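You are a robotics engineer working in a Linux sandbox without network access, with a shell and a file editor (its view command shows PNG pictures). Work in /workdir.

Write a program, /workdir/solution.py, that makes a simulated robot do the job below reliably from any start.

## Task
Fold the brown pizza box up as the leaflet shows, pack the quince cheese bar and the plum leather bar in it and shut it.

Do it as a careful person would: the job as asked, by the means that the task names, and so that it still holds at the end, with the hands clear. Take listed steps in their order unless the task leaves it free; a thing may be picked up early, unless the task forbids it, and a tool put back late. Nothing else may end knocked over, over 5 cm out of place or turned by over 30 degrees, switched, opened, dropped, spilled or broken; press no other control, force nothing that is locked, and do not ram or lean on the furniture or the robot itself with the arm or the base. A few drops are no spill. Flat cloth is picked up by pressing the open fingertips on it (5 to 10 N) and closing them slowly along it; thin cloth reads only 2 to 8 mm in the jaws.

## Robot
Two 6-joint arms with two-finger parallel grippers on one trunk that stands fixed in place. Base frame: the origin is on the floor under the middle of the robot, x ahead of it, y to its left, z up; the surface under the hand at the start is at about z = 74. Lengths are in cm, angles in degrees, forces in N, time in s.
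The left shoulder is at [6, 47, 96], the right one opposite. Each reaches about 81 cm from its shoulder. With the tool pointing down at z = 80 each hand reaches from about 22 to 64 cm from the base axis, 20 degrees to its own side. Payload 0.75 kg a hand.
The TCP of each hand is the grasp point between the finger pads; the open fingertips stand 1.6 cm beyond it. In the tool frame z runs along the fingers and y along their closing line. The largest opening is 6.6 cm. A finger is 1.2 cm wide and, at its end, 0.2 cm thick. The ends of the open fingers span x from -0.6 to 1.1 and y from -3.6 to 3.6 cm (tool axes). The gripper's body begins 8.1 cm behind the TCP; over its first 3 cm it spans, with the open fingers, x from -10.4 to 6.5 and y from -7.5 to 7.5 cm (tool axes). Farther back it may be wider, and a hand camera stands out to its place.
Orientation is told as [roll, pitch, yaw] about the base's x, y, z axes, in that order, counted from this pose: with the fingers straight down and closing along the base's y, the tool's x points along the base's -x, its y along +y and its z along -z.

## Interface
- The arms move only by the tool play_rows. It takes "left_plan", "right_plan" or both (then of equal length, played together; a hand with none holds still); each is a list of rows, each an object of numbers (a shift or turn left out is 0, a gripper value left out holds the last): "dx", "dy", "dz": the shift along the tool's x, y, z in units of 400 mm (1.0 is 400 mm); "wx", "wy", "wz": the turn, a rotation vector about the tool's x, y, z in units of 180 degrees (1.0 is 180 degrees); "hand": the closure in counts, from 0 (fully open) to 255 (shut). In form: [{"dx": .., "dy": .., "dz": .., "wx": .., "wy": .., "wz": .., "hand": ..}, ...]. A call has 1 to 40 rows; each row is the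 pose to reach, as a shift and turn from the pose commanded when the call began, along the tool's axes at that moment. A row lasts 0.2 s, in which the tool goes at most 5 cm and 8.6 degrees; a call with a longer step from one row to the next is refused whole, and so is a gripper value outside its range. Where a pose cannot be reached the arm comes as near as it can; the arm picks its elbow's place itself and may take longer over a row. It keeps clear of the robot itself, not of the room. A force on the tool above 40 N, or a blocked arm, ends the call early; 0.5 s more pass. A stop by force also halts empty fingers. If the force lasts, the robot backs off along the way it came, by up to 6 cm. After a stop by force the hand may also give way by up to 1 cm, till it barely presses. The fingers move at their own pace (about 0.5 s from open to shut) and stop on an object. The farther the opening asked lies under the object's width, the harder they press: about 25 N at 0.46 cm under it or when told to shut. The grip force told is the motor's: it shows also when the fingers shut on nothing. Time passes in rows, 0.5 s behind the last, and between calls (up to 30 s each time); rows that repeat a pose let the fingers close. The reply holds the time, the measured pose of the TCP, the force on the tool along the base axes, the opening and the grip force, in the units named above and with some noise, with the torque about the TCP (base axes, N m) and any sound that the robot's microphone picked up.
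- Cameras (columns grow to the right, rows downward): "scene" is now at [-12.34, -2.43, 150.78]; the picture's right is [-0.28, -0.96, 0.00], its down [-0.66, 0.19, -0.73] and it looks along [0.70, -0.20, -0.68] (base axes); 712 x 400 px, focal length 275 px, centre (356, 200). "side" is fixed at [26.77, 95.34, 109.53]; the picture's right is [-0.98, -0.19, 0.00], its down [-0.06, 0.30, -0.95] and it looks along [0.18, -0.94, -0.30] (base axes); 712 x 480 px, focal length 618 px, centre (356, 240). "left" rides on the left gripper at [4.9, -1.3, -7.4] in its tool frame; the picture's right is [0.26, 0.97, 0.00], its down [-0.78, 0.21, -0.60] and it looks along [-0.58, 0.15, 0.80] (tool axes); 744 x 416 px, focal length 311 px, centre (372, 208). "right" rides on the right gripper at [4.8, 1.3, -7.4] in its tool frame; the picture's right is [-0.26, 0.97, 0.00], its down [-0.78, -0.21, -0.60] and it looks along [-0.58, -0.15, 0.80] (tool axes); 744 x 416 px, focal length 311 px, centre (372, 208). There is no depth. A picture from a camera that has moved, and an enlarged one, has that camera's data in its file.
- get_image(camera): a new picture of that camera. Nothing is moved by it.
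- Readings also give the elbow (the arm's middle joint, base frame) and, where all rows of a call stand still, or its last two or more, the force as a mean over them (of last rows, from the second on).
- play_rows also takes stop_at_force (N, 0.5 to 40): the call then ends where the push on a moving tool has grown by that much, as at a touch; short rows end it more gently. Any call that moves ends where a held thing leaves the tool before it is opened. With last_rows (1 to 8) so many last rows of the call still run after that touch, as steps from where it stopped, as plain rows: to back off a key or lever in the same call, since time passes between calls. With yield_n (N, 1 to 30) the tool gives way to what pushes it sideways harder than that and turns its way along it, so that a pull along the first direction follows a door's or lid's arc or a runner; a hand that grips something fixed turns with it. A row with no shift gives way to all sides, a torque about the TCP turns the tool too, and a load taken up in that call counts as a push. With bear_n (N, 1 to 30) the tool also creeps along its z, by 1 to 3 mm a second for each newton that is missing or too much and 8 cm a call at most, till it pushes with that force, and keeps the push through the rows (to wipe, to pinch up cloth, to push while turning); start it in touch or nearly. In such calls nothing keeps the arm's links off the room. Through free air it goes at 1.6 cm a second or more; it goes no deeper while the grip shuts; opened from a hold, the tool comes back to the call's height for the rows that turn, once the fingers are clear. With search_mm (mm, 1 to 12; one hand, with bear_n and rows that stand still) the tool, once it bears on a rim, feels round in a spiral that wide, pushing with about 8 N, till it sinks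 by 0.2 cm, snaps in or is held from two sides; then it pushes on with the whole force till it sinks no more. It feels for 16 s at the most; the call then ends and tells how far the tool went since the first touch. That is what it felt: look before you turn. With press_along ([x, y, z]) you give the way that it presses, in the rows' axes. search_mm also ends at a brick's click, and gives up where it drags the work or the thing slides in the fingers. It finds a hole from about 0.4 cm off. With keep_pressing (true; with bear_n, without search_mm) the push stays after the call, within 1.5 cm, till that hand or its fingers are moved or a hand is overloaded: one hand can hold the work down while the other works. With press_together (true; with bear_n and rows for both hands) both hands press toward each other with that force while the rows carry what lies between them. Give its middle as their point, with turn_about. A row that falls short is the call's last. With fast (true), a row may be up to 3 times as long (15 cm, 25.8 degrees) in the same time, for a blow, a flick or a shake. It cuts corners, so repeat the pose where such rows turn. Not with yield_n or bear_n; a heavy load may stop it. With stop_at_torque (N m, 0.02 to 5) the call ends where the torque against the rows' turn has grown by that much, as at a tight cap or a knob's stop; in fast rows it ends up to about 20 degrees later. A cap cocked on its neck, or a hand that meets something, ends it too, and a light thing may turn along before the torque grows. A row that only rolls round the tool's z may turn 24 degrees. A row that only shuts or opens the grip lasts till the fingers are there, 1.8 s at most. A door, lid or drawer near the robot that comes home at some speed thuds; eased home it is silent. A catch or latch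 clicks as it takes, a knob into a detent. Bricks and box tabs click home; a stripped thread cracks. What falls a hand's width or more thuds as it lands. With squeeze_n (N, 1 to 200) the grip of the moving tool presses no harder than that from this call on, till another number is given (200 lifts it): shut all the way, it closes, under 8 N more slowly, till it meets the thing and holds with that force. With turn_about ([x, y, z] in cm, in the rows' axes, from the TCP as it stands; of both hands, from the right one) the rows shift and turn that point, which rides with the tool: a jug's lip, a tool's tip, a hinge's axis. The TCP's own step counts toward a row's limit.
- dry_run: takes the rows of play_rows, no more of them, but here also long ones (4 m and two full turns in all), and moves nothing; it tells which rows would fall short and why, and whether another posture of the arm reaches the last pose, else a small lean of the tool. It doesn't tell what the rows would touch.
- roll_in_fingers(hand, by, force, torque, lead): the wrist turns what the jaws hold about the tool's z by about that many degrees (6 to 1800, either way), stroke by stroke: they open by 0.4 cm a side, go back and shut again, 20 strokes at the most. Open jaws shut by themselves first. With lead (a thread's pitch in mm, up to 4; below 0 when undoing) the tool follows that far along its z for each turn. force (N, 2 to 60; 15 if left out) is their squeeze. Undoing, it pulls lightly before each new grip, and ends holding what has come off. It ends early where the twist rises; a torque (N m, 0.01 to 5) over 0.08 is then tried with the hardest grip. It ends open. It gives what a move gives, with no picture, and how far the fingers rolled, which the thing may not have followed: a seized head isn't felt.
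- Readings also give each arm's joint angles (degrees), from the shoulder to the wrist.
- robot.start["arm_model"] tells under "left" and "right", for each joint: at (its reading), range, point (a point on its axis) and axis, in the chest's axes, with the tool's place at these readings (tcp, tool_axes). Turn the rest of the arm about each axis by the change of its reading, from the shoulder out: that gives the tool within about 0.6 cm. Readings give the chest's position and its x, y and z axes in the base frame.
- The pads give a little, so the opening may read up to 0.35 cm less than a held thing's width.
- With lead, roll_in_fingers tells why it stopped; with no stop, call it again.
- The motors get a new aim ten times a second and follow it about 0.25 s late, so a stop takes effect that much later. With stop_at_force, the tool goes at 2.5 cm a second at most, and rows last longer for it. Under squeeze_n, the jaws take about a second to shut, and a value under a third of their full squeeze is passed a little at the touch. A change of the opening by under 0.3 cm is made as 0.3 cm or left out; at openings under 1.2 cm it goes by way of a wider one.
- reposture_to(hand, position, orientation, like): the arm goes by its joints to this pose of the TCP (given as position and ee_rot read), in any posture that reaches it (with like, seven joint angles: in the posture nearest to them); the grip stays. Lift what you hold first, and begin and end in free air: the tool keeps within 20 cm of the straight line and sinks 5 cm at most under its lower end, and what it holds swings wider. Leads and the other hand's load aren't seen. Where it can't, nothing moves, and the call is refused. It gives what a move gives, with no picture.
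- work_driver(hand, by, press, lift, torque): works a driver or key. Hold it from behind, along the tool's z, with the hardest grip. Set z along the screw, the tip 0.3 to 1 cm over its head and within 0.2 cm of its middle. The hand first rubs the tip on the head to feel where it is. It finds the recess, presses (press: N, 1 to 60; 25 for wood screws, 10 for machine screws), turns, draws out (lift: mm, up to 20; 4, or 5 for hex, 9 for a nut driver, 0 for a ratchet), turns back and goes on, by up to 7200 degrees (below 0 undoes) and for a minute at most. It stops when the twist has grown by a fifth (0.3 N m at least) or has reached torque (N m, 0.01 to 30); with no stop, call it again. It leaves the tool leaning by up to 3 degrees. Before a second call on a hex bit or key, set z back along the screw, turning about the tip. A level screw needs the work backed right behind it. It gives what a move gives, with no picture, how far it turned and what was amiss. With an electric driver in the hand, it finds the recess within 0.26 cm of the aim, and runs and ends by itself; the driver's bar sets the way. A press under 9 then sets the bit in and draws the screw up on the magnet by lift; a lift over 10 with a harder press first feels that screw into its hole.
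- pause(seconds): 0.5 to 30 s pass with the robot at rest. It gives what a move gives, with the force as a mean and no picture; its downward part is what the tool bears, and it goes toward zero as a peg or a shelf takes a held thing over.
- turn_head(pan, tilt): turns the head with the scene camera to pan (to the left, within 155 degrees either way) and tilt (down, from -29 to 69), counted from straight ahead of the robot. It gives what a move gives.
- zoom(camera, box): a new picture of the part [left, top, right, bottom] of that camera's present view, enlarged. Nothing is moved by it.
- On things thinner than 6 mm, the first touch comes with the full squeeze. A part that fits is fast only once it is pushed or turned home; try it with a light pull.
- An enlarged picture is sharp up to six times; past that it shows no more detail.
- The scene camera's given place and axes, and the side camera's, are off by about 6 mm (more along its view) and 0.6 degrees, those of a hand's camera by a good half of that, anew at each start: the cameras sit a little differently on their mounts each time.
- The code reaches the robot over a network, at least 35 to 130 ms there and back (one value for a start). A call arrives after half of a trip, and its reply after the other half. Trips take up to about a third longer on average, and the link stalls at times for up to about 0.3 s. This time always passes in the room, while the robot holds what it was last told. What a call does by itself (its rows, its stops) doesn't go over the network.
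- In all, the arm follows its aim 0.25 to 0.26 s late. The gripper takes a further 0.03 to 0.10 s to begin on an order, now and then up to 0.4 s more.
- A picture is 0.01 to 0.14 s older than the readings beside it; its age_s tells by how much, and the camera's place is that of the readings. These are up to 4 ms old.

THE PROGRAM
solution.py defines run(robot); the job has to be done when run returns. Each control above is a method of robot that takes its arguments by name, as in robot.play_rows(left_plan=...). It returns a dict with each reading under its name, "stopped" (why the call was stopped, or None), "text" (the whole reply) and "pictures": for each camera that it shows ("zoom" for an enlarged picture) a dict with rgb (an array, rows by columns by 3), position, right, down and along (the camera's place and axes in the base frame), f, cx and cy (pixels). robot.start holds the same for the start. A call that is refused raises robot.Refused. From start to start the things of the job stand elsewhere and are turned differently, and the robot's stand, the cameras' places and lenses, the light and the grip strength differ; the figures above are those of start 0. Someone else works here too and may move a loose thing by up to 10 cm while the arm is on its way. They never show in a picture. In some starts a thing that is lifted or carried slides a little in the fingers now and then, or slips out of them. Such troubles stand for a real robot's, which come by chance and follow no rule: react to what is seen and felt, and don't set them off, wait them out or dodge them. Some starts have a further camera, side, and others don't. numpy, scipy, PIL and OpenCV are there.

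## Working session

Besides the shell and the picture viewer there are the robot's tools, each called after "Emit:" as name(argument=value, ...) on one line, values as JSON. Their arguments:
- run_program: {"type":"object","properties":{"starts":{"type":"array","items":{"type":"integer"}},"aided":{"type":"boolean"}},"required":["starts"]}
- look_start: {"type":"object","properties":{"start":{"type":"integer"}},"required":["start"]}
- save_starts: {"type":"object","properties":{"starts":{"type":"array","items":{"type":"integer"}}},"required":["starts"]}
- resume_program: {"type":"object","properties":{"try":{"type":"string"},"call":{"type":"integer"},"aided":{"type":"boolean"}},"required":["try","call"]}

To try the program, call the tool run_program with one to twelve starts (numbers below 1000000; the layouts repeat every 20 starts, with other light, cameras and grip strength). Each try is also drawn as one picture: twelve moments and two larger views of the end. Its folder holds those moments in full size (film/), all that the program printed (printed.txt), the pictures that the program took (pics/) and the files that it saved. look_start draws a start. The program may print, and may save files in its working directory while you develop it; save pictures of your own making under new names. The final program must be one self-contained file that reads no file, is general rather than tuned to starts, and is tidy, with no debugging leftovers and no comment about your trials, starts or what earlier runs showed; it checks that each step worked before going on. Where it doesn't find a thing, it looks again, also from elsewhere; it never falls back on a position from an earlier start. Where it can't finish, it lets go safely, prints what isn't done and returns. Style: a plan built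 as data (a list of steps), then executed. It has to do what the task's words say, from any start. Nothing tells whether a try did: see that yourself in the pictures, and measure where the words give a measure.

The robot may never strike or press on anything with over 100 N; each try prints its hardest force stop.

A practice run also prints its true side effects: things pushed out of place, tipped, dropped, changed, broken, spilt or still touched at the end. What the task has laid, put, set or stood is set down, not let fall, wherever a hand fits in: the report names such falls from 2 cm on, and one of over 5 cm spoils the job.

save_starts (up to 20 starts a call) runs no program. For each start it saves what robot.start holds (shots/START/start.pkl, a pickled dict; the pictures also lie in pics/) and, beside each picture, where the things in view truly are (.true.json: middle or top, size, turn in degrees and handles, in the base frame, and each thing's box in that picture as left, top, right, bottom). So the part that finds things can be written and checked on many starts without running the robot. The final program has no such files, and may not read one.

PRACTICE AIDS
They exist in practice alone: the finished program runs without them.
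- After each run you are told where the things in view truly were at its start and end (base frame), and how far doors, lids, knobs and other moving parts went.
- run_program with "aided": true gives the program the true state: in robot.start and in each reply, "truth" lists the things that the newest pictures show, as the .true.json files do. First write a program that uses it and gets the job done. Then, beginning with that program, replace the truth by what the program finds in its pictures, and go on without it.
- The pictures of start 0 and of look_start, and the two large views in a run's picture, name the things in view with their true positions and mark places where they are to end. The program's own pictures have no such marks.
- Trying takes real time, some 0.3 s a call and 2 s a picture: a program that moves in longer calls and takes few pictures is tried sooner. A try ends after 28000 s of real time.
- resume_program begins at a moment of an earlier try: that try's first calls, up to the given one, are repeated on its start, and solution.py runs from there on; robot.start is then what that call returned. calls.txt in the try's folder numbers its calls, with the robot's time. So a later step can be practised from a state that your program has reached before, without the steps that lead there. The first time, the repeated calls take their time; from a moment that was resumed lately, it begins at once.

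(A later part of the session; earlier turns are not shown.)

```bash
cd /workdir; sed -n 1,470p dev/job.py
```

```text
# ---------------------------------------------------------------- moves on the card
WALL, TOP, INNER, EAR_WIDE = 5.82, 0.67, 5.56, 5.3
SIDE_AT, END_AT, EAR_AT = 8.15, 8.65, 8.32
JAWS = 2 * HALF_OPEN
TAPER, BACK = 0.088, 0.418
GUARD, GUARD_HIGH = 17.8, 83.0
BODY = np.array([(-10.8, 0, -12.6), (6.1, 0, -9.6), (1.1, 7.5, -9.7), (1.1, -7.5, -9.7), (-3.4, 7.5, -12.6), (-3.4, -7.5, -12.6)])
OPEN, SHUT = 0.0, 255.0
STEEP = 59  # from this angle on, a side is pushed over by its top edge
OVER_BAR, OVER_WALL = 3.4, 8.2
# front wall, wall top, inner wall, fingertip's place on the inner wall, tilt, other fingertip's gap, push forward and down
ROLL = np.array([(0, 0, 14, 4.3, 48, 9, 0, 0), (20, 8, 27, 4.0, 48, 9, 0, 0), (50, 9, 26, 3.2, 48, 4, 0, 0), (75, 8, 22, 2.2, 44, 3, 0, 0),
                 (90, 10, 22, 1.6, 38, 2, 0, 0), (90, 35, 24, 1.6, 34, 1.3, 0.5, 1), (90, 62, 24, 1.6, 30, 0.6, 0.5, 2), (90, 84, 22, 1.6, 26, 0.3, 0, 4),
                 (90, 90, 30, 1.6, 22, 0.2, 0, 5), (90, 90, 45, 1.7, 18, 0.1, 0, 4), (90, 90, 58, 2.2, 12, 0.1, 0, 3), (90, 88, 66, 4.0, 6, 0, 0, 2)])
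PARK = {"left": (vec(30, 38, 96), lean(-20, 0)), "right": (vec(30, -38, 96), lean(20, 0))}


def closure(width):
    return float(np.clip(255 * (1 - width / JAWS), 0, 255))


def tool(along, closing):
    """Tool axes from the way the fingers point and the line on which they close."""
    z = unit(along)
    y = unit(closing - z * (closing @ z))
    return np.stack([np.cross(y, z), y, z], 1)


def stroke_shape(length, start, goal, anchor, steepest):
    """Rows of (tilt, width, angle) for jaws that fold a flap while one fingertip stays inside its crease."""
    def corner(angle):
        return vec(-length * cosd(angle) - 0.15 * sind(angle) - anchor, length * sind(angle) - 0.15 * cosd(angle) - 0.15)

    height, rows = max(corner(start)[1], 0.0), []
    for angle in np.arange(start, goal + 1.9, 2.0):
        edge = corner(angle)
        share = min(height / np.linalg.norm(edge), 1)
        tilt = max(0.0, np.degrees(np.arctan2(edge[1], -edge[0]) - np.arcsin(share)))
        if tilt > steepest or share > 0.95:
            break
        out, up = vec(-cosd(tilt), sind(tilt)), vec(sind(tilt), cosd(tilt))
        normal = vec(-sind(angle), -cosd(angle))
        by_edge = edge @ out - TAPER * (edge @ up)
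        by_tip = (0.15 - vec(anchor, 0.15) @ normal) / max(out @ normal, 1e-3)
        rows.append((tilt, by_edge if angle - tilt < 85 else by_tip, angle))
    return np.array(rows)


def hull_of(way):
    """The outermost points of the gripper's body all along a way."""
    return np.concatenate([tip + BODY @ axes.T for tip, axes, *_ in way])


def guard_gaps(points):
    """How far points are ahead of the robot's own body."""
    return points[:, 0] + 0.4 * np.maximum(0, points[:, 2] - GUARD_HIGH) - GUARD


def bearing(force, lever=np.zeros(3)):
    """The push of a fingertip that bears down, at a lever from the middle of the jaws."""
    return np.r_[-Z * force, np.cross(lever, -Z * force) / 100]


def stroke_stages(crease, inward, slant, length, start, goal, anchor, steepest, force, first=0.0):
    """One fingertip pins the card inside a crease while the jaws tilt and close, so that the other brings the flap over."""
    axis, upright = np.cross(Z, inward), tool(rot(inward, slant) @ -Z, inward)
    pin = crease + inward * anchor + Z * (CARD + 0.5 * abs(sind(slant)))
    shape = stroke_shape(length, start, goal, anchor, steepest)

    def pose(tilt, width, grip, up=0.0):
        lever = rot(axis, tilt) @ inward * width / 2
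        return pin - lever + Z * up, rot(axis, tilt) @ upright, grip, bearing(0 if up else force, lever)

    bite = closure(shape[0, 1] - 0.6)
    fold = [pose(t, shape[0, 1], bite) for t in np.arange(first, 0, 0.5)]
    fold += [pose(t, w, closure(w - 0.6 * min(1, (goal - a) / 30))) for t, w, a in shape]
    widths = np.r_[np.linspace(shape[-1, 1], JAWS, 7), JAWS]
    leave = [pose(shape[-1, 0], w, closure(before))[:3] + (bearing(force / 2),) for before, w in zip(widths, widths[1:])]
    leave += [pose(t, JAWS, OPEN)[:3] + (bearing(force / 3),) for t in np.linspace(shape[-1, 0], 1, 10)]
    leave += [pose(1, JAWS, OPEN, up) for up in (0.6, 7.0)]
    return ([pose(first, JAWS, OPEN, 0.7)], [pose(first, JAWS, OPEN, 0.3), pose(first, JAWS, OPEN, 0.05), pose(first, JAWS, OPEN)],
            [pose(first, shape[0, 1], bite)] * 4, fold + fold[-1:] * 2, leave)


def prise_stages(crease, inward, slant, tilt, goal=58):
    """Jaws take an ear by its edges, the inner fingertip in the slit beside it, and turn it up with its side."""
    axis, upright, low = np.cross(Z, inward), tool(rot(inward, slant) @ -Z, inward), Z * 0.5 * abs(sind(slant))
    bite = closure(EAR_WIDE - 0.7)

    def landing(high, grip, force=0.0):
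        return crease - inward * 2.85 + low + Z * high, rot(axis, tilt) @ upright, grip, bearing(force)

    def turned(angle, grip, force, up=0.0):
        swing = rot(axis, angle)
        middle = crease + Z * CARD / 2 + swing @ (low - inward * (3.5 if grip == OPEN else 2.95) + Z * (up - CARD / 2))
        return middle, swing @ upright, grip, bearing(force, swing @ inward * min(2.6, angle / 4))

    return ([landing(1.0, OPEN)], [landing(0.4, OPEN), landing(0.15, OPEN), landing(0.15, OPEN, 7)], [landing(0.15, bite, 7)] * 6,
            [turned(a, bite, 8) for a in np.r_[0:goal:1.2, goal, goal]] + [turned(a, bite, 4) for a in np.arange(goal, 27, -3.0)],
            [turned(28, OPEN, 0)] * 3 + [turned(25, OPEN, 0, up) for up in (0.3, 0.6, 1.0, 2.0, 4.0, 6.0)])


def edge_of(inward, angle):
    """Where the outer corner of a wall's top edge is, seen from the table under its crease."""
    return Z * CARD / 2 + (WALL * sind(angle) - CARD / 2 * cosd(angle)) * Z - (WALL * cosd(angle) + CARD / 2 * sind(angle)) * inward


def cam_pose(crease, inward, slant, angle, force=0.0, up=0.0):
    """Shut fingers, tilting inward, whose back bears on the top edge of a wall."""
    swing = rot(np.cross(Z, inward), np.interp(angle, (58, 125, 145), (0, 37, 49 - 0.3 * slant)))
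    axes, deep = swing @ tool(rot(inward, slant) @ -Z, inward), np.interp(angle, (60, 105, 130), (3.0, 2.4, 3.0))
    lever = swing @ inward * (0.17 + BACK * deep) - axes[:, 2] * deep
    push = force * rot(np.cross(Z, inward), np.interp(angle, (95, 140), (0, 75))) @ inward
    return crease + edge_of(inward, angle) - lever + Z * up, axes, SHUT, np.r_[push, np.cross(lever, push) / 100]


def clamp_stages(corner, along, inward):
    """Jaws lay a folded ear flat against its side: one fingertip pushes it round, the other backs the side from outside."""
    axes = tool(along * 0.4 - Z, inward)

    def pose(far, inner, outer, up=0.0):
        return corner + along * far + inward * (inner - outer) / 2 + Z * up, axes, closure(inner + outer)

    shut = [pose(2.9, 3.0, 0.6), pose(3.0, 2.4, 0.4), pose(3.1, 1.6, 0.3), pose(3.2, 0.9, 0.2), pose(3.2, 0.45, 0.15)]
    return ([pose(-3.0, 3.2, 1.2, 3.0)], [pose(-3.0, 3.2, 1.2), pose(2.7, 3.2, 1.2), pose(2.7, 3.2, 1.2)],
            shut + [shut[-1][:2] + (SHUT,)] * 4, [pose(3.0, inner, 0.2) for inner in (0.9, 1.6, 2.4, 3.2, 3.2)] + [pose(0.0, 3.2, 0.2), pose(-1.5, 3.2, 0.2), pose(-1.5, 3.2, 0.2, 3.0)])


def twist_stages(crease, axis, flat, start):
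    """Jaws pinch a standing ear from above and turn it about its crease."""
    def pose(angle, grip, up=0.0):
        out = rot(axis, angle) @ flat
        return crease + out * 3.7 + Z * up, tool(-Z, np.cross(axis, out)), grip

    ajar = closure(2.5)
    return ([pose(start, OPEN, 3)], [pose(start, OPEN)] + [pose(start, SHUT)] * 4,
            [pose(a, SHUT) for a in np.r_[start:150:5, 150, 150]],
            [pose(a, SHUT) for a in range(150, 89, -7)] + [pose(90, ajar)] * 3 + [pose(90, ajar, 3.5)])


def carry_stages(source, target, tilt, cant, clear):
    """Jaws take a bar by its long sides and set it down elsewhere; places are (x, y, yaw, height of what it lies on)."""
    def pose(place, high, grip):
        return vec(place[0], place[1], TABLE + high), rot(Z, place[2]) @ rot(X, cant) @ lean(0, tilt), grip

    low, ajar, far = 0.35 + 0.5 * sind(tilt) + 2.3 * abs(sind(cant)), closure(BAR_WIDE + 0.9), np.linalg.norm((target - source)[:2])
    before = source + np.r_[(target - source)[:2], wrap(target[2] - source[2]), 0] * max(0, 1 - 18 / max(far, 1))
    level = OVER_BAR if far > 18 else clear
    return ([pose(source, 10, OPEN), pose(source, max(clear, 5), OPEN)], [pose(source, source[3] + low, OPEN)] + [pose(source, source[3] + low, SHUT)] * 6,
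            [pose(source, level, SHUT), pose(before, level, SHUT)], [pose(before, clear, SHUT), pose(target, clear, SHUT)],
            [pose(target, target[3] + low - 0.15, SHUT)] * 2, [pose(target, target[3] + low - 0.15, ajar)] * 3 + [pose(target, 10, ajar)])


def nudge_stages(source, slide, axes):
    """Fingertips rest lightly on a bar and slide it."""
    top, ajar, force = np.r_[source[:2], TABLE + BAR_HIGH + 0.3], closure(2.5), bearing(4)
    return ([(top + Z, axes, ajar)], [(top, axes, ajar), (top, axes, ajar, force)],
            [(top + slide, axes, ajar, force)], [(top + slide + Z * up, axes, ajar) for up in (0.3, 2, 7)])


# ---------------------------------------------------------------- the job
# Where the box has to lie (x, y, yaw) for the arms to reach each fold, and how far off it may be.
STATIONS = {"far side": (vec(32.5, 2, 4), vec(2.6, 3, 4)), "far side, over": (vec(33, 2, 4), vec(1.8, 3, 4)),
            "near side": (vec(38.7, -4.6, 8), vec(1.9, 2.6, 4)), "near side, over": (vec(39.2, -5.4, 7), vec(1.3, 2.2, 5)),
            "ears": (vec(35, 1, 0), vec(1.8, 3, 3.5)), "walls": (vec(35, 1, 0), vec(3, 4, 4.5)),
            "near wing": (vec(38, -14.5, -4), vec(2, 2.5, 4)), "lid": (vec(35.5, -12, 6.5), vec(2, 3, 3.5))}
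WORK_AREA = np.array([(15, -29), (52.5, -29), (52.5, 60), (15, 60)])
ROLL_LANE = np.array([(27, -40), (43.5, -40), (43.5, 0), (27, 0)])
HANDY = vec(42, -32)
OTHER = {"left": "right", "right": "left"}
SEATS = {QUINCE: 2.8, PLUM: -2.8}


class Job:
    """What is known of the box and the bars, and the moves that fold and pack them."""

    def __init__(self, robot):
        self.hands = Hands(robot)
        self.pose, self.angles, self.bars = None, dict.fromkeys(PANELS, 0.0), {}
        self.scene, self.scene_error, self.table, self.room = None, np.zeros(6), None, None
        self.unsure, self.goes = set(), Counter()
        self.calibrated = self.locked = self.raised = self.troubled = False

    def at(self, u, v, z=0.0):
        origin, axes = frame(self.pose)
        return origin + axes @ vec(u, v, z)

    def way(self, u, v, z=0.0):
        return rot(Z, self.pose[2]) @ vec(u, v, z)

    def expect(self, angles):
        """Notes the angles at which a move should leave some panels; the next look measures them anew."""
        self.angles.update(angles)
        self.unsure.update(angles)

    def earlier(self, what):
        """How often this was tried before."""
        self.goes[what] += 1
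        return self.goes[what] - 1

    # ------------------------------------------------------------ getting about
    def ease(self, name, stages):
        """How far the arm stays from its joints' limits, a straight wrist, the robot's body and what stands on the table."""
        arm, way = self.hands.arms[name], [pose for stage in stages for pose in stage]
        joints = [arm.inverse(tip - axes @ TIP, axes) for tip, axes, *_ in way]
        if any(q is None for q in joints) or np.abs(np.diff(joints, axis=0)).max(initial=0) > 120:
            return -99
        body = hull_of(way)
        tcp, axes = arm.forward(arm.motors_for(joints[guard_gaps(body).argmin() // len(BODY)]))
        own = min(10 * guard_gaps(hull_of([(tcp + axes @ TIP, axes)])).min(),
                  *(min(margin(q), q[4] + 0.01 * (180 - abs(q[5]))) for q in joints))
        return own - 60 if own < 4 else min(own, 5 * on_map(self.room, body - 0.2 * (body[:, 2:] - TABLE) * X).min())

    def either(self, name, stages):
        """The stages with the hand one way round or the other, whichever is easier."""
        turned = [[(tip, axes @ rot(Z, 180), *rest) for tip, axes, *rest in stage] for stage in stages]
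        return max(stages, turned, key=lambda s: self.ease(name, s))

    def travel(self, clear=9.0, **goals):
        """Takes hands up, across and down to poses (tip, axes, closure)."""
        h, top = self.hands, TABLE + clear
        low = {name: h.straight(name, [(h.goal(name)[0] * (1, 1, 0) + Z * top, None, None)])
               for name in goals if h.goal(name)[0][2] < top - 0.5}
        if low:
            h.play(low)
        for name in goals:
            if h.arms[name].lost:
                h.reposture(name, *h.goal(name))
        h.swing(**{name: (tip + Z * max(0, top - tip[2]), axes, grip) for name, (tip, axes, grip, *_) in goals.items()})
        low = {name: h.straight(name, [goal], pace=2.5) for name, goal in goals.items() if goal[0][2] < top}
        if low:
            h.play(low)

    def approach(self, name, stages, within=0.08, held=False):
        """Takes a hand to the first of the stages, the easier way round, and gives the others."""
        above, *rest = self.either(name, stages)
        self.travel(**{name: above[0]})
        self.hands.settle(name, within=within)
        if not held:
            self.confirm()
        return rest

    def park(self, *names):
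        away = [name for name in names or PARK if np.linalg.norm(self.hands.goal(name)[0] - PARK[name][0]) > 1]
        if away:
            self.travel(**{name: PARK[name] + (OPEN,) for name in away})

    def back_off(self):
        """After a mishap: opens the jaws where they are and draws the hands out along their fingers."""
        h, self.troubled = self.hands, True
        for name in sorted(h.arms, key=lambda name: h.arms[name].push.any()):
            tip, axes = h.tip(name)
            ajar = closure(h.opening(name) + 1.5)
            if tip[2] < TABLE + 15:
                with suppress(Failed, h.robot.Refused):
                    h.move(name, *[(tip, axes, ajar)] * 3, (tip - axes[:, 2] * 4 + Z, axes, ajar), pace=1.0)

    # ------------------------------------------------------------ looking
    def zoom(self, points, border):
        """An enlarged picture from the head that holds these points."""
        around = (points[:, None] + border * np.array([X, -X, Y, -Y])).reshape(-1, 3)
        pixels, size = project(self.scene, around), vec(*self.scene["rgb"].shape[1::-1])
        half = size * min(0.5, (np.ptp(pixels, axis=0) / size).max() / 2)
        middle = np.clip((pixels.min(0) + pixels.max(0)) / 2, half, size - half)
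        reply = self.hands.call("zoom", camera="scene", box=np.r_[middle - half, middle + half].astype(int).tolist())
        return shifted(reply["pictures"]["zoom"], self.scene_error)

    def zoom_on_box(self, border=3.0):
        return self.zoom(np.concatenate(panel_outlines(self.pose, self.angles) + panel_outlines(self.pose, {})), border)

    def look(self):
        """Measures the box's pose and folds; where they don't fit the picture, it looks wider and doubts every fold."""
        for border, swing in ((3, 14), (3, 6), (14, 45), (3, 6), (3, 6)):
            view, before = self.zoom_on_box(border), self.pose
            note_look(self, view)
            self.pose, angles, misfit = measure_box(view, self.pose, self.angles, self.unsure, range(-swing, swing + 1, 2))
            note_seen(self, angles, misfit)
            if border < 10 and misfit < 0.02 and apart(self.pose, before) < 3:
                self.angles, self.unsure = angles, set()
                return
            if border > 10:
                self.unsure.update(part for part in PANELS if part.split()[-1] in RANGES)
        raise Failed("the box does not look as it should")

    def confirm(self):
        """Makes sure that the box still lies where a hand is about to touch it."""
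        view = self.zoom_on_box()
        here, _, stayed = fit_box(view, self.pose, self.angles, (4, 3))
        there, _, moved = fit_box(view, Evidence(view).locate(self.pose, self.angles, range(-15, 16, 3)), self.angles, (10, 5, 3))
        note_confirm(self, view, here, stayed, there, moved)
        if moved > max(40, 1.15 * stayed + 10) and apart(there, self.pose) > 1.2:
            raise Failed("the box has been moved")

    def find_box(self):
        h = self.hands
        for name in PARK:
            h.reposture(name, *PARK[name])
        for pan, tilt in ((8, 56), (8, 45), (35, 50), (-20, 50)):
            h.call("turn_head", pan=pan, tilt=tilt)
            self.scene = h.picture("scene")
            self.pose, score = search_blank(self.scene)
            if score > 0.4:
                return self.survey()
        raise Failed("no flat box is in sight")

    def survey(self):
        """Finds the bars and maps the table around them and the box."""
        view = self.find_bars()
        known = [oblong(place, BAR_LONG + 1, BAR_WIDE + 1) for place in self.bars.values() if place is not None]
        self.table, self.room = map_table(view, known + panel_outlines(self.pose, self.angles))

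    def find_bars(self):
        view = shifted(self.hands.picture("scene"), self.scene_error)
        for name in BAR_HUES:
            place, score = search_bar(view, name, vec(45, -10), 36, 0.4)
            self.bars[name] = place if score > 0.3 else None
            note_bar(self, name, place, score)
        return view

    def bar(self, name):
        """Where a bar lies; if the head does not see it, the right hand's camera looks from above."""
        for x, y in product((36, 50, 27), (-12, -30)):
            if self.bars[name] is None:
                over = self.either("right", [[(vec(x, y, TABLE + 18), lean(60, 15), OPEN)]])
                if self.ease("right", over) > 5:
                    self.travel(clear=18, right=over[0][0])
                    place, score = search_bar(self.hands.picture("right"), name, vec(x, y), 20, 0.3)
                    self.bars[name] = place if score > 0.4 else None
        if self.bars[name] is None:
            raise Failed(f"the {name} is not in sight")
        return self.bars[name]

    def viewpoints(self, name, count):
        """Poses from which a hand's camera sees much of the blank, with the joints set as differently as the work will set them."""
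        arm, chance, poses = self.hands.arms[name], np.random.default_rng(self.earlier("viewpoints")), []
        rim = rim_points(placements(self.pose, {}), silhouette(self.scene, placements(self.pose, {}))[0])
        for k in range(8000):
            tip = vec(chance.uniform(24, 50), chance.uniform(-20, 20) + self.pose[1] / 2 - 6 * arm.side, TABLE + chance.uniform(6, 11))
            axes = lean(arm.side * chance.uniform(30, 100), chance.uniform(0, 45), chance.uniform(-100, 100))
            view, body = mounted(arm.mount, tip - axes @ TIP, axes), hull_of([(tip, axes)])
            seen = in_view(view, rim, 30) & (np.linalg.norm(rim - view["position"], axis=1) < 32)
            if seen.mean() > 0.4 - k / 40000 and body[:, 0].min() > 22 and body[:, 2].min() > TABLE + 5:
                if self.ease(name, [[(tip, axes)]]) > 16 and on_map(self.room, tip[None])[0] > 8:
                    poses.append((tip, axes, OPEN))
            if len(poses) == count:
                return sorted(poses, key=lambda pose: arm.motors_at(*pose[:2])[5])
        raise Failed(f"the {name} hand cannot look at the box")

    def calibrate(self):
        """Measures the arms' joint errors and the cameras' places against the flat blank."""
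        h, sights, mounts = self.hands, [], {}
        self.park()
        self.scene_error = np.zeros(6)
        self.pose = search_blank(h.picture("scene"))[0]
        self.pose = self.pose + fit_outline(self.zoom_on_box(), self.pose, {}, [0.6] * 6, (3, 3, 5), (25, 15, 8, 4, 4))[0][6:]
        self.align_scene()
        for name, arm in h.arms.items():
            pictures = []
            for pose in self.viewpoints(name, 10):
                h.swing(**{name: pose})
                view = h.picture(name)
                pictures.append(view)
                x, info, count = fit_outline(view, self.pose, {}, (2, 2, 2, 5, 5, 5), [1e-3] * 3, (60, 60, 40, 40, 25, 15, 8, 5, 4, 4))
                spread = np.linalg.inv(info[:6, :6]) + np.diag([0.05] * 3 + [0.1] * 3) ** 2
                note_sight(self, name, x, count, spread)
                if count > 60:
                    sights.append((name, h.motors(name), shifted(view, x), np.linalg.cholesky(np.linalg.inv(spread)).T))
            mounts[name] = fit_mount(arm.mount, pictures)
            self.park(name)
            self.confirm()
        self.pose, misses = fit_arms(h.arms, sights, mounts, self.pose)
        note_fit(self, sights, mounts, misses)
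        agreed = Counter(sight[0] for sight, miss in zip(sights, misses) if np.linalg.norm(miss[:3]) < 0.5)
        if min(agreed[name] for name in h.arms) < 6:
            raise Failed("the hands' pictures do not agree")
        self.align_scene()
        self.survey()
        self.calibrated = True

    def align_scene(self):
        """Corrects the head camera's place so that it shows the flat blank at its pose."""
        self.scene_error = np.zeros(6)
        self.scene_error = fit_outline(self.zoom_on_box(), self.pose, {}, [0.8] * 6, [1e-3] * 3, (25, 15, 8, 4, 4))[0][:6]

    # ------------------------------------------------------------ holding and shifting the box
    def pad(self, name, u, v, pose=None):
        """The pose of open fingers that rest on the flat card."""
        pose = self.pose if pose is None else pose
        origin, axes = frame(pose)
        return origin + axes @ vec(u, v, CARD + 0.25), lean(pose[2] + 90 * self.hands.arms[name].side, 30)

    def hold(self, force, **pads):
        h = self.hands
        self.travel(**{name: (tip + Z * 1.2, axes, OPEN) for name, (tip, axes) in pads.items()})
        h.settle(*pads, within=0.15, rounds=2)
        self.confirm()
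        h.play({name: h.straight(name, [(tip, axes, OPEN), (tip, axes, OPEN, bearing(force))], pace=0.5)
                for name, (tip, axes) in pads.items()})

    def steady(self, name, force=12.0):
        """Holds the blank down at that hand's end."""
        self.hold(force, **{name: self.pad(name, 0, 18 if name == "left" else -16)})

    def lift(self, *names):
        h = self.hands
        h.play({name: h.straight(name, [(h.tip(name)[0] + Z * up, None, None) for up in (0.3, 3.0)]) for name in names})

    def drag(self, target):
        """Slides the blank under both hands' fingertips."""
        h, start, force = self.hands, self.pose, 6.0
        target = start + (target - start) * min(1.0, 40 / (abs(target[2] - start[2]) + 1e-6))
        choices = {"left": [(0, 18), (4, 18), (0, 12), (4, 12), (4, 25), (-4, 12), (8, 12)],
                   "right": [(0, -12), (4, -12), (0, -17), (4, -17), (0, -6), (4, -6), (-4, -12), (-4, -17), (8, -6)]}
        if self.angles["front wall"] > 25:
            choices = {"left": [(0, 2), (0, 12)]}

        def ease(name, spot):
            pads = [self.pad(name, *spot, pose) for pose in (start, target)]
            return min(15, self.ease(name, [pads, [(tip + Z * 9, axes) for tip, axes in pads]]))

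        spots = {name: max(spots, key=lambda spot: ease(name, spot)) for name, spots in choices.items()}
        ways = {name: [self.pad(name, *spot)] for name, spot in spots.items()}
        self.hold(force, **{name: way[0] for name, way in ways.items()})
        n = int(max(np.linalg.norm((target - start)[:2]), abs(target[2] - start[2]) / 3) / 0.7) + 1
        for t in np.arange(1, n + 1) / n:
            for name, way in ways.items():
                tip, axes = self.pad(name, *spots[name], start + (target - start) * t)
                way.append((tip, axes, OPEN, bearing(force) + np.r_[unit(tip - way[-1][0]) * force * 0.5, 0, 0, 0]))
        self.pose = target
        h.play({name: h.straight(name, way[1:] + way[-1:]) for name, way in ways.items()})
        show(h, "dragged", *spots)
        self.lift(*spots)

    def on_front(self, width=0.0, lean_out=0.0, force=0.0, pitch=0.0, up=0.0):
        """The right hand's pose astride the rolled front wall, with the box pitched about its front edge."""
        swing, flip = rot(self.way(1, 0), pitch), np.sign(self.hands.goal("right")[1][:, 1] @ self.way(0, 1))
        tip = self.at(0, -END_AT, up) + swing @ self.way(0, 0.33, 2.2)
        return tip, swing @ rot(self.way(1, 0), lean_out) @ tool(-Z, self.way(0, flip)), closure(width), bearing(force)

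    def take_front(self):
        h, tip = self.hands, self.at(0, 0.33 - END_AT, 2.2)
        down, = self.approach("right", [[(tip + Z * up, tool(-Z, self.way(0, 1)), closure(3.5))] for up in (6, 0)], 0.15)
        h.move("right", *down, *[self.on_front()] * 4, pace=2, squeeze_n=200)
        show(h, "taken", "right")
        if not 0.6 < h.opening("right") < 1.3:
            raise Failed("the front wall is not between the fingers")

    def leave_front(self, up=7.0):
        self.hands.move("right", *[self.on_front(3.0)] * 3, self.on_front(3.0, up=up))

    def shift(self, target):
        """Takes the box by its front wall and slides it."""
        self.take_front()
        start, way = self.pose, []
        n = int(max(np.linalg.norm((target - start)[:2]), abs(target[2] - start[2]) / 2.5) / 1.2) + 2
        for t in np.arange(n + 1) / n:
            self.pose = start + (target - start) * t
            way.append(self.on_front(pitch=3, up=0.5))
        self.hands.move("right", *way, *[self.on_front(force=3)] * 2, spin=2.5)
        self.leave_front()

    def bring(self, station):
        """Moves the box to a station unless it lies there; after a mishap, nearer to the station's middle."""
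        (target, leeway), share = STATIONS[station], 0.4 if self.troubled else 1.0
        self.troubled = False
        for _ in range(5):
            if (np.abs(self.pose - target) < leeway * share).all():
                return
```

```bash
cd /workdir; sed -n 470,930p dev/job.py
```

```text
                return
            (self.shift if self.locked else self.drag)(target)
            self.park()
            self.look()
            share = 1.0
        raise Failed("the box does not follow the hands")

    # ------------------------------------------------------------ the sides and their ears
    def stroke(self, name, stages, squeeze):
        h = self.hands
        press, bite, fold, leave = self.approach(name, stages)
        h.move(name, *press, pace=0.3)
        h.move(name, *bite, squeeze_n=squeeze)
        show(h, "bite", name)
        h.move(name, *fold, spin=3)
        show(h, "fold", name)
        h.move(name, *leave, jolts=1)

    def prise(self, name, crease, inward, slant):
        h = self.hands
        for _ in range(3):
            tilt = (-1.5, -2.4, -0.7)[self.earlier((name, "prise")) % 3]
            press, bite, fold, leave = self.approach(name, prise_stages(crease, inward, slant, tilt))
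            h.move(name, *press, pace=0.3)
            h.move(name, *bite, squeeze_n=20)
            show(h, "bite", name)
            if h.opening(name) > EAR_WIDE - 0.23:
                try:
                    return h.move(name, *fold, spin=3, jolts=2)
                finally:
                    show(h, "fold", name)
                    h.move(name, *leave, jolts=1)
            h.move(name, press[1], press[1], press[0])

    def crush(self, name, crease, inward, slant, start, goal):
        """Takes a side so far over that it springs back to upright."""
        h, flip = self.hands, np.eye(3)

        def pose(angle, force=0.0, up=0.0):
            tip, axes, *rest = cam_pose(crease, inward, slant, angle, force, up)
            return tip, axes @ flip, *rest

        def reached():
            tip, axes = h.tip(name)
            normal = unit(axes[:, 1] * np.sign(axes[:, 1] @ inward) + BACK * axes[:, 2])
            return min(range(100, 175), key=lambda a: abs((crease + edge_of(inward, a) - tip) @ normal - 0.16))

        over = [pose(start - 11)] + [pose(a, (a - start) / 12) for a in np.arange(start, 138, 4.0)]
        over, = self.approach(name, [[pose(start - 11, 0, 4)], over], 0.3)
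        flip = pose(start - 11)[1].T @ over[0][1]
        h.move(name, *over, pace=1.0)
        with suppress(Failed):
            for go in range(3):
                extra = 0.0
                if go and reached() < goal:
                    h.move(name, pose(122, 3), pose(136, 5), pace=1.0)
                while reached() < goal and extra < 22 and np.linalg.norm(h.reply[name + "_ft_force"]) < 35.5:
                    extra += np.clip(min((36 - np.linalg.norm(h.reply[name + "_ft_force"])) / 4, (goal - reached()) / 1.5), 0.7, 3)
                    h.move(name, *[pose(min(goal + 1, 138 + extra), 6 + extra)] * 2)
        show(h, f"crushed {extra:.0f} a{reached()} t{np.degrees(np.arctan2(-h.tip(name)[1][:, 2] @ inward, -h.tip(name)[1][2, 2])):.0f}", name)
        h.move(name, *[pose(a, (a - 85) / 20) for a in range(reached(), 84, -6)], pose(80), pose(80, 0, 4))

    def fold_side(self, sign):
        """One go at a side: the first lifts it off the table, the next ones bend it further and further over."""
        part, name = SIDES[sign] + "side", "left" if sign > 0 else "right"
        self.bring(part if self.angles[part] < STEEP else part + ", over")
        start, inward = self.angles[part], self.way(-sign, 0)
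        if start < 12:
            self.expect({part: 25})
            self.hold(12, **{OTHER[name]: self.pad(OTHER[name], 0, -4 * sign)})
            self.prise(name, self.at(sign * SIDE_AT, sign * 10.6), inward, 14 if sign > 0 else 20)
            self.lift(OTHER[name])
        elif start < STEEP:
            # The head sees the far side face on from 30 to 50 degrees; a stroke bears too low a guess, but not too high a one.
            least = start - 2 if sign < 0 or start > 52 else min(start, 35)
            anchor = min(JAWS - (WALL * cosd(least) + (0.15 - TAPER * WALL) * sind(least)) - 0.6, 5.2)
            start = min(start, least + 5)
            self.expect({part: start + 16})
            self.stroke(name, stroke_stages(self.at(sign * SIDE_AT, sign * 6.3), inward, 6 if sign > 0 else 20, WALL, start, 152, anchor, 52, 12), 6)
        else:
            self.expect({part: 87, **{SIDES[sign] + ear: -15 for ear in ENDS.values()}})
            self.steady(OTHER[name])
            self.crush(name, self.at(sign * SIDE_AT, sign * 4), inward, 10 if sign > 0 else 20, start, 151 + 2 * sign + min(self.earlier(part), 2))
            self.lift(OTHER[name])

    def stands(self, part):
        """A side has to be pushed over at least once; the more often it was, the less is asked of it."""
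        return self.goes[part] > 0 and self.angles[part] >= SIDE_DONE[part] - 2 * (self.goes[part] - 1)

    def fold_ears(self, end):
        """One go at both ears of an end: the first turns them in, the next lays them flat against their sides."""
        h, name = self.hands, "left" if end > 0 else "right"
        self.bring("ears")
        self.steady(OTHER[name])
        for sign in (-1, 1):
            part = SIDES[sign] + ENDS[end]
            start = self.angles[part]
            if start < 55:
                self.expect({part: 77})
                pinch, fold, leave = self.approach(name, twist_stages(self.at(sign * SIDE_AT, end * EAR_AT, 4.3), Z * sign * end, self.way(0, end), max(start, -12)), 0.2)
                h.move(name, *pinch, pace=2, squeeze_n=25)
                h.move(name, *fold)
                show(h, "twisted", name)
                h.move(name, *leave, spin=7.5)
            elif start < EAR_DONE:
                self.expect({part: 93})
                push, shut, leave = self.approach(name, clamp_stages(self.at(sign * SIDE_AT, end * EAR_AT, 3.8), self.way(0, -end), self.way(-sign, 0)), 0.15)
                h.move(name, *push, pace=1.0, squeeze_n=15)
                h.move(name, *shut)
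                show(h, "clamped", name)
                h.move(name, *leave, pace=1.2)
        self.lift(OTHER[name])

    # ------------------------------------------------------------ the front wall
    def lift_inner_wall(self):
        """Bends the inner wall's end off the table, so that a fingertip gets under it later."""
        self.bring("walls")
        self.expect({"inner wall": 14})
        first = (-2.3, -3.3, -1.5)[self.earlier("inner wall") % 3]
        self.stroke("right", stroke_stages(self.at(0, -END_AT - WALL - TOP), self.way(0, 1), 0, INNER, 0, 60, 0.25, 45, 8, first), 10)

    def roll_way(self):
        """Jaws that roll the front wall over: one fingertip pushes the inner wall round, the other backs the front wall."""
        upright = tool(-Z, self.way(0, 1))

        def pose(tip, tilt, width, push=(0, 0)):
            axes = rot(self.way(1, 0), tilt) @ upright
            lever, force = axes[:, 1] * width / 2, self.way(0, *push)
            return self.at(0, tip[0] - END_AT, tip[1] + CARD / 2) - lever, axes, closure(width), np.r_[force, np.cross(lever, force) / 100]

        def heading(angle):
            return vec(-cosd(angle), sind(angle))

        way = [pose(vec(-13.5, 0.3), 48, 0), pose(vec(-11.2, 0.4), 48, 0)]
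        for t in np.arange(0.2, len(ROLL) - 0.99, 0.2):
            wall, top, inner, along, tilt, gap, forward, down = (np.interp(t, np.arange(len(ROLL)), column) for column in ROLL.T)
            slope = wall + top + inner
            tip = WALL * heading(wall) + TOP * heading(wall + top) + along * heading(slope) + CARD / 2 * heading(slope - 90)
            span = (tip[0] + CARD / 2 + gap) / cosd(tilt)
            way.append(pose(tip, tilt, np.clip(span, 0, JAWS * np.clip(t - 2, 0, 1)), (forward, -down)))
        if self.angles["front wall"] > 25:
            way[:32] = [pose(vec(v, 8.4), 48, JAWS) for v in np.linspace(-9.0, 3.6, 14)] + [pose(vec(2.8, 7.6), 38, 4.4), way[31]]
        return way[:1], way[1:-15], way[-15:]

    def seat_tabs(self):
        """Pinches the rolled wall and rocks the jaws: one way they lift the tabs over the base, the other way they drag them into the slots."""
        h, clicks = self.hands, self.hands.clicks
        for go, force in enumerate((10, 14, 20) * 3):
            if go % 3 == 0:
                h.move("right", *[self.on_front(width, -4, up=-0.7) for width in (0,) * min(go, 2) + (2.4, 1.8, 1.2, 0, 0, 0)], pace=0.5)
                show(h, "pinched", "right")
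            h.move("right", self.on_front(0, 8, up=-0.7), self.on_front(0, 8, up=-0.7), self.on_front(0, 3, up=-0.7), spin=2)
            show(h, "rock up", "right")
            for lean_out in (-3, -9):
                h.move("right", *[self.on_front(0, lean_out, force * (h.opening("right") < 1.15), up=-0.7)] * 2, spin=2)
                show(h, f"rock {lean_out}", "right")
                if h.clicks - clicks >= 2:
                    self.locked = True
                    self.expect({"front wall": 90, "wall top": 80, "inner wall": 101})
                    return h.move("right", self.on_front(0, 0, 4, up=-0.7), spin=2)

    def fold_front(self):
        h = self.hands
        self.bring("walls")
        self.hold(15, left=self.pad("left", 0, 2))
        rise, tuck = self.approach("right", self.roll_way(), 0.15)
        self.expect({"front wall": 50, "wall top": 40, "inner wall": 30})
        h.move("right", *rise, pace=1.2, spin=3, squeeze_n=200)
        show(h, "risen", "right")
        self.lift("left")
        self.park("left")
        h.move("right", *tuck, pace=1.2, spin=3)
        show(h, "tucked", "right")
        self.seat_tabs()
        self.leave_front()

    # ------------------------------------------------------------ the back wall and the lid's rim
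    def raise_back(self):
        """Lifts the lid by its flap till the back wall stands, and lays it back, where it stays a little off the table."""
        h = self.hands

        def pose(slope, back=0.0, width=0.0):
            along = self.way(0, cosd(max(slope, 35)), sind(max(slope, 35)))
            tip = self.at(0, END_AT + 22.1 * cosd(slope), 22.1 * sind(slope) + CARD / 2) + along * (2.3 + back)
            return tip, tool(-along, np.cross(self.way(1, 0), along)), closure(width)

        self.bring("walls")
        self.take_front()
        h.move("right", *[self.on_front(pitch=max(0.0, 12 - 0.55 * self.angles["back wall"]))] * 2, spin=4)
        self.expect({"back wall": 10, "lid": 0, "lid flap": 8})
        take, up, down, leave = self.approach("left", [
            [pose(13, 8, JAWS)], [pose(13, 0, JAWS)] + [pose(13)] * 5, [pose(slope) for slope in range(16, 95, 4)],
            [pose(slope) for slope in range(90, 1, -4)], [pose(14)] + [pose(14, 0, 4)] * 4 + [pose(14, 7, 4)]], 0.3, held=True)
        h.move("left", *take, squeeze_n=8)
        show(h, "on flap", "left")
        h.move("right", self.on_front(), self.on_front(force=8), spin=4)
        if not 0.15 < h.opening("left") < 0.6:
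            raise Failed("the flap is not between the fingers")
        h.move("left", *up, pace=2)
        show(h, "back up", "left")
        self.raised = h.opening("left") > 0.15
        h.move("left", *down, pace=2)
        h.move("left", *leave)
        self.leave_front()

    def fold_rim(self, sign):
        """Folds a wing (sign 1 or -1) or the flap (0): a finger goes under it, the other hand holds the lid, the finger goes round."""
        h, part = self.hands, SIDES[sign] + "lid wing" if sign else "lid flap"
        self.bring("near wing" if sign < 0 else "lid")
        crease, out = (self.at(7.7 * sign, 26.4, CARD / 2), self.way(sign, 0)) if sign else (self.at(0, 30.65, CARD / 2), self.way(0, 1))
        axes = lean(self.pose[2] - 90, 45, -90 * sign if sign else 180)

        def pose(angle, force=0.0, back=0.0, up=0.0, width=0.0):
            lever, radius = self.way(0, 1, -1) * width * 0.354, np.interp(angle, (10, 60), (4.3 if sign else 3.4, 3.6))
            push = force * (Z * cosd(angle + 9) - out * sind(angle + 9))
            tip = crease + radius * (out * cosd(angle) + Z * sind(angle)) + self.way(0, back, up)
            return tip - lever, axes, closure(width), np.r_[push, np.cross(lever, push) / 100]

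        wide, goal = JAWS * abs(sign), min(172, (167 if sign else 138) + 5 * (self.angles[part] > 45))
        self.take_front()
        h.move("right", self.on_front(pitch=max(0.0, (14 - self.angles["back wall"]) * 0.55)), spin=2)
        self.expect({part: 92 if sign else 74})
        self.travel(clear=12, left=pose(15, back=6, width=wide))
        h.settle("left", within=0.15, rounds=2)
        h.move("left", pose(15, width=wide), pace=1.5, squeeze_n=8)
        show(h, "under", "left")
        h.move("right", self.on_front(), spin=2)
        self.leave_front()
        pin = [(self.at(-1.3 * sign, END_AT + 13 * cosd(slope), 0.5 + 13 * sind(slope)), lean(self.pose[2] + 90, 28), closure(5))
               for slope in (25, 12, 0)]
        self.travel(clear=12, right=pin[0])
        h.move("right", *pin[1:], pin[2] + (bearing(18),), pace=0.8)
        h.move("left", *[pose(a, 2.5, width=wide) for a in range(17, 81, 7)],
               *[pose(a, 3.0, width=wide * max(0, (104 - a) / 24)) for a in range(80, 129, 6)])
        show(h, "at 128", "left", "right")
        with suppress(Failed):
            h.settle("left", within=0.4, rounds=2)
            h.move("left", *[pose(a, 3.0 + max(0, a - 150) / 6) for a in np.r_[128:goal:6, goal, goal]])
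            h.settle("left", within=0.5, rounds=1)
        show(h, "over", "left")
        h.arms["left"].trim = np.zeros(6)
        h.move("left", *[pose(a, (a - 60) / 30) for a in np.r_[goal:59:-12]], pose(60, 0, 5, 2), pose(60, 0, 7, 8))
        h.move("right", *pin[::-1], pace=1.5)

    # ------------------------------------------------------------ the bars
    def carry_way(self, source, target, clear, wanted=15):
        """The first of the right hand's ways to take a bar from one place to another that is easy enough, else the easiest; and its ease."""
        on_card, best = drawn(panel_outlines(self.pose, self.angles)), (None, -999)
        cants, tilts = ((0, 12, -12), (0, 12, 24, 36)) if clear < WALL else ((0,), (0, 12, 24))
        for cant, tilt, a, b in product(cants, tilts, (0, 180), (0, 180)):
            ends = [np.r_[place[:2], place[2] + turned, CARD * on_map(on_card, place[None])[0]] for place, turned in ((source, a), (target, b))]
            way = self.either("right", carry_stages(*ends, tilt, cant, clear))
            best = max(best, (way, self.ease("right", way)), key=lambda choice: choice[1])
            if best[1] > wanted:
                break
        return best

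    def holds_bar(self):
        return abs(self.hands.opening("right") - BAR_WIDE) < 0.4

    def carry(self, name, target, clear):
        """Takes a bar to a place; from above it, the hand's camera first checks that it is still where it was seen."""
        h, wanted = self.hands, 15 + 6 * self.earlier((name, "grip"))
        for _ in range(3):
            (above, *_), _ = self.carry_way(self.bar(name), target, clear, wanted)
            self.travel(right=above[1])
            h.settle("right", within=0.15)
            place, score = search_bar(h.picture("right"), name, self.bar(name), 11, 0.2)
            note_bar(self, name, place, score)
            if score < 0.4:
                raise Failed(f"the {name} is not where it was")
            if np.linalg.norm((place - self.bar(name))[:2]) < 1.2 and abs(wrap(2 * (place - self.bar(name))[2])) < 20:
                break
            self.bars[name] = place
        (above, take, lift, across, lower, leave), _ = self.carry_way(self.bar(name), target, clear, wanted)
        h.move("right", above[1], *take, pace=1.2, squeeze_n=6)
        self.goes[name, "grip"] = 0
        for leg, pace in ((lift, 2.5), (across, 2.0), (lower, 1.0)):
            show(h, "carry", "right")
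            if not self.holds_bar():
                raise Failed(f"the {name} is not between the fingers")
            try:
                h.move("right", *leg, pace=pace)
            except Failed:
                if self.holds_bar() and leg is not lower:
                    h.move("right", *lift[::-1], take[-1], pace=1.5)
                raise
        show(h, "put", "right")
        h.move("right", *leave, pace=1.5)

    def room_needed(self):
        """How far each cell of the map is from where the box will lie or slide."""
        poses = [self.pose + (STATIONS["walls"][0] - self.pose) * t for t in np.linspace(0, 1, 9)]
        swept = drawn([outline for pose in poses for outline in panel_outlines(pose, self.angles)])
        return np.minimum(distance_to(swept) - 3, distance_to(drawn([WORK_AREA] if self.locked else [WORK_AREA, ROLL_LANE])))

    def in_the_way(self):
        free = self.room_needed()
        return [name for name in BAR_HUES if free[drawn([oblong(self.bar(name), BAR_LONG, BAR_WIDE)])].min() <= 0]

    def is_clear(self):
        self.find_bars()
        return not self.in_the_way()

    def within_reach(self, place):
        return self.carry_way(place, STATIONS["lid"][0] + (2.8, 0, 90), OVER_WALL)[1] > 6

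    def nudge(self, name, others):
        """Slides a bar that the jaws cannot take, under the fingertips, to where they can."""
        h, source = self.hands, self.bar(name)
        free = (distance_to(drawn(others + panel_outlines(self.pose, self.angles))) > 1) & (distance_to(~self.table) > 1)
        toward = unit(np.r_[HANDY - source[:2], 0])
        for far, aside in product((6, 10, 14), (0, -35, 35, -70, 70)):
            slide = rot(Z, aside) @ toward * far
            if on_map(free, oblong(source + slide, BAR_LONG, BAR_WIDE)).all() and self.carry_way(source + slide, source + slide, OVER_BAR)[1] > 12:
                ways = [nudge_stages(source, slide, lean(azimuth, tilt)) for tilt in (15, 30, 45) for azimuth in range(0, 360, 20)]
                above, press, pull, leave = max(ways, key=lambda way: min(12, self.ease("right", way)))
                self.travel(right=above[0])
                h.settle("right")
                h.move("right", *press, pace=0.4)
                return h.move("right", *pull, *leave, pace=0.8)
        raise Failed(f"the {name} is out of reach")

    def set_aside(self, name):
        """Moves a bar to the nearest free place on the table from which it can be packed."""
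        source, others = self.bar(name), [oblong(self.bar(other), BAR_LONG, BAR_WIDE) for other in BAR_HUES if other != name]
        if self.carry_way(source, source, OVER_BAR)[1] < 6:
            return self.nudge(name, others)
        free = (self.room_needed() > 0.5) & (distance_to(~self.table) > 2.5) & (distance_to(drawn(others)) > 3) & (self.room > 5)
        places = [vec(*place) for place in product(range(30, 64, 2), range(-45, -8), (0, 90))]
        places = [place for place in places if on_map(free, np.r_[oblong(place, BAR_LONG, BAR_WIDE), oblong(place, 3, BAR_WIDE)]).all()]
        for place in sorted(places, key=lambda place: np.linalg.norm(place[:2] - source[:2]) + 0.3 * np.linalg.norm(place[:2] - (35, -35)))[:120:3]:
            if self.carry_way(place, place, OVER_BAR)[1] > 15 and self.within_reach(place) and self.carry_way(source, place, OVER_BAR)[1] > 5:
                return self.carry(name, place, OVER_BAR)
        raise Failed(f"there is no free place for the {name}")

    def clear_away(self):
        self.set_aside(max(self.in_the_way(), key=lambda name: self.bar(name)[0]))

    def pack(self, name):
        self.bring("lid")
        if self.within_reach(self.bar(name)):
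            self.carry(name, np.r_[self.at(SEATS[name], 0.3)[:2], self.pose[2] + 90], OVER_WALL)
        else:
            self.set_aside(name)

    def packed(self, name):
        self.find_bars()
        origin, axes = frame(self.pose)
        return (np.abs((oblong(self.bar(name), BAR_LONG, BAR_WIDE) - origin[:2]) @ axes[:2, :2]) < (7.6, 7.6)).all()

    # ------------------------------------------------------------ the lid
    def on_lid(self, wall, lid, far):
        """The left fingertips' pose against the lid's outer face, far from its crease."""
        tip = self.at(0, END_AT, CARD / 2) + WALL * self.heading(wall) + far * self.heading(wall + lid) + 0.5 * self.heading(wall + lid - 90)
        return tip, lean(self.pose[2] - 90, 45, 180), SHUT

    def on_flap(self, lid, flap, back=0.0):
        """The right fingertips' pose against the flap's outer face."""
        tip = self.at(0, END_AT, CARD / 2 + WALL) + 16.17 * self.heading(90 + lid) + 2.8 * self.heading(90 + lid + flap)
        return tip + 0.3 * self.heading(lid + flap) + self.way(0, -back, back / 3), lean(self.pose[2] + 90, 50), SHUT

    def heading(self, angle):
        return self.way(0, cosd(angle), sind(angle))

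    def shut_lid(self):
        """One hand pushes the lid over while the other tucks its flap in behind the front wall."""
        h = self.hands
        self.bring("lid")
        self.take_front()
        h.move("right", self.on_front(force=6))
        wall, lid = min(self.angles["back wall"] - 7, 80), min(self.angles["lid"], 40)
        self.expect({"back wall": 90, "lid": 64})
        tip, axes, _ = self.on_lid(wall, lid, 14)
        self.travel(clear=13, left=(tip + self.way(0, 6), axes, SHUT))
        h.move("left", *[self.on_lid(a, lid, 14) for a in np.arange(wall, 90, 4)], *[self.on_lid(90, a, 14) for a in np.arange(lid, lid + 13, 4)], pace=1.5)
        show(h, "up", "left")
        self.leave_front(4.6)
        h.move("right", (self.at(0, -16, 9), lean(self.pose[2] + 90, 30), SHUT))
        self.travel(right=self.on_flap(64, 70, 5))
        h.move("left", *[self.on_lid(90, lid, 14 - lid / 30) for lid in np.r_[lid + 16:64:4, 64]], pace=1.5)
        show(h, "low", "left", "right")
        view = self.zoom_on_box()
        note_look(self, view)
        self.pose = fit_box(view, self.pose, self.angles, (12, 6, 3, 3), ("back wall", "lid", "lid flap"))[0]
        note_seen(self, self.angles, 0)
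        self.expect({"back wall": 90, "lid": 90, "lid flap": 90})
        h.play({"left": h.straight("left", [self.on_lid(90, 64, 11.9)]), "right": h.straight("right", [self.on_flap(64, 70, 2)])})
        h.settle("left", "right", within=0.15, rounds=2)
        h.move("right", *[self.on_flap(64, flap) for flap in range(72, 113, 8)], pace=1.0)
        show(h, "pushed", "left", "right")
        lids = range(66, 77, 2)
        h.play({"left": h.straight("left", [self.on_lid(90, lid, 11.9) for lid in lids]),
                "right": h.straight("right", [self.on_flap(lid, 112) for lid in lids])})
        show(h, "in", "left", "right")
        h.move("right", self.on_flap(76, 112, 6), pace=1.0)
        h.move("left", *[self.on_lid(90, lid, 11.9) for lid in (78, 80, 82, 84, 86, 88, 89, 89, 89)])
        show(h, "shut", "left")
        h.move("left", *[self.on_lid(90, lid, 11.9) for lid in (87, 84, 80, 60)], pace=1.0)


# ---------------------------------------------------------------- the plan
Step = namedtuple("Step", "what act done goes")
SIDE_DONE, EAR_DONE = {"far side": 85.5, "near side": 83.5}, 87


def folded(least, *parts):
    return lambda job: all(job.angles[part] >= least for part in parts)


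CLEAR = Step("move the bars out of the way", Job.clear_away, Job.is_clear, 6)
PLAN = [
    Step("find the flat box", Job.find_box, lambda job: job.room is not None, 2),
    Step("measure the arms against it", Job.calibrate, lambda job: job.calibrated, 3),
    CLEAR,
    Step("fold the far side up", lambda job: job.fold_side(1), lambda job: job.stands("far side"), 12),
    Step("fold the near side up", lambda job: job.fold_side(-1), lambda job: job.stands("near side"), 12),
    Step("turn the back ears in", lambda job: job.fold_ears(1), folded(EAR_DONE, "far back ear", "near back ear"), 4),
    Step("lift the end of the inner wall", Job.lift_inner_wall, folded(9, "inner wall"), 4),
    CLEAR,
    Step("turn the front ears in", lambda job: job.fold_ears(-1), folded(EAR_DONE, "far front ear", "near front ear"), 4),
    Step("roll the front wall over the ears and lock its tabs", Job.fold_front, lambda job: job.locked, 4),
    Step("fold the back wall up", Job.raise_back, lambda job: job.raised, 3),
    CLEAR,
    Step("fold the near wing", lambda job: job.fold_rim(-1), folded(82, "near lid wing"), 3),
    Step("fold the far wing", lambda job: job.fold_rim(1), folded(82, "far lid wing"), 3),
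    Step("fold the flap", lambda job: job.fold_rim(0), folded(55, "lid flap"), 3),
    Step("pack the " + QUINCE, lambda job: job.pack(QUINCE), lambda job: job.packed(QUINCE), 5),
    Step("pack the " + PLUM, lambda job: job.pack(PLUM), lambda job: job.packed(PLUM), 5),
    Step("shut the lid", Job.shut_lid, folded(85, "back wall", "lid"), 4),
]


def carry_out(job, step):
    """Repeats a step, with a look after each go, till it is seen to be done; tells whether it is."""
    for go in range(step.goes + 1):
        try:
            if job.calibrated and (go or job.unsure):
                job.park()
                job.look()
            if step.done(job):
                return True
            if go < step.goes:
                mark(job, step)
                step.act(job)
        except (Failed, job.hands.robot.Refused) as trouble:
            print(f"Could not {step.what} at this go: {trouble}")
            job.back_off()
    return False


def run(robot):
    job = Job(robot)
    for k, step in enumerate(PLAN):
        if not carry_out(job, step):
            print("Not done: " + "; ".join(later.what for later in PLAN[k:] if later is not CLEAR))
            return
    print("The box is folded, packed and shut.")
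```

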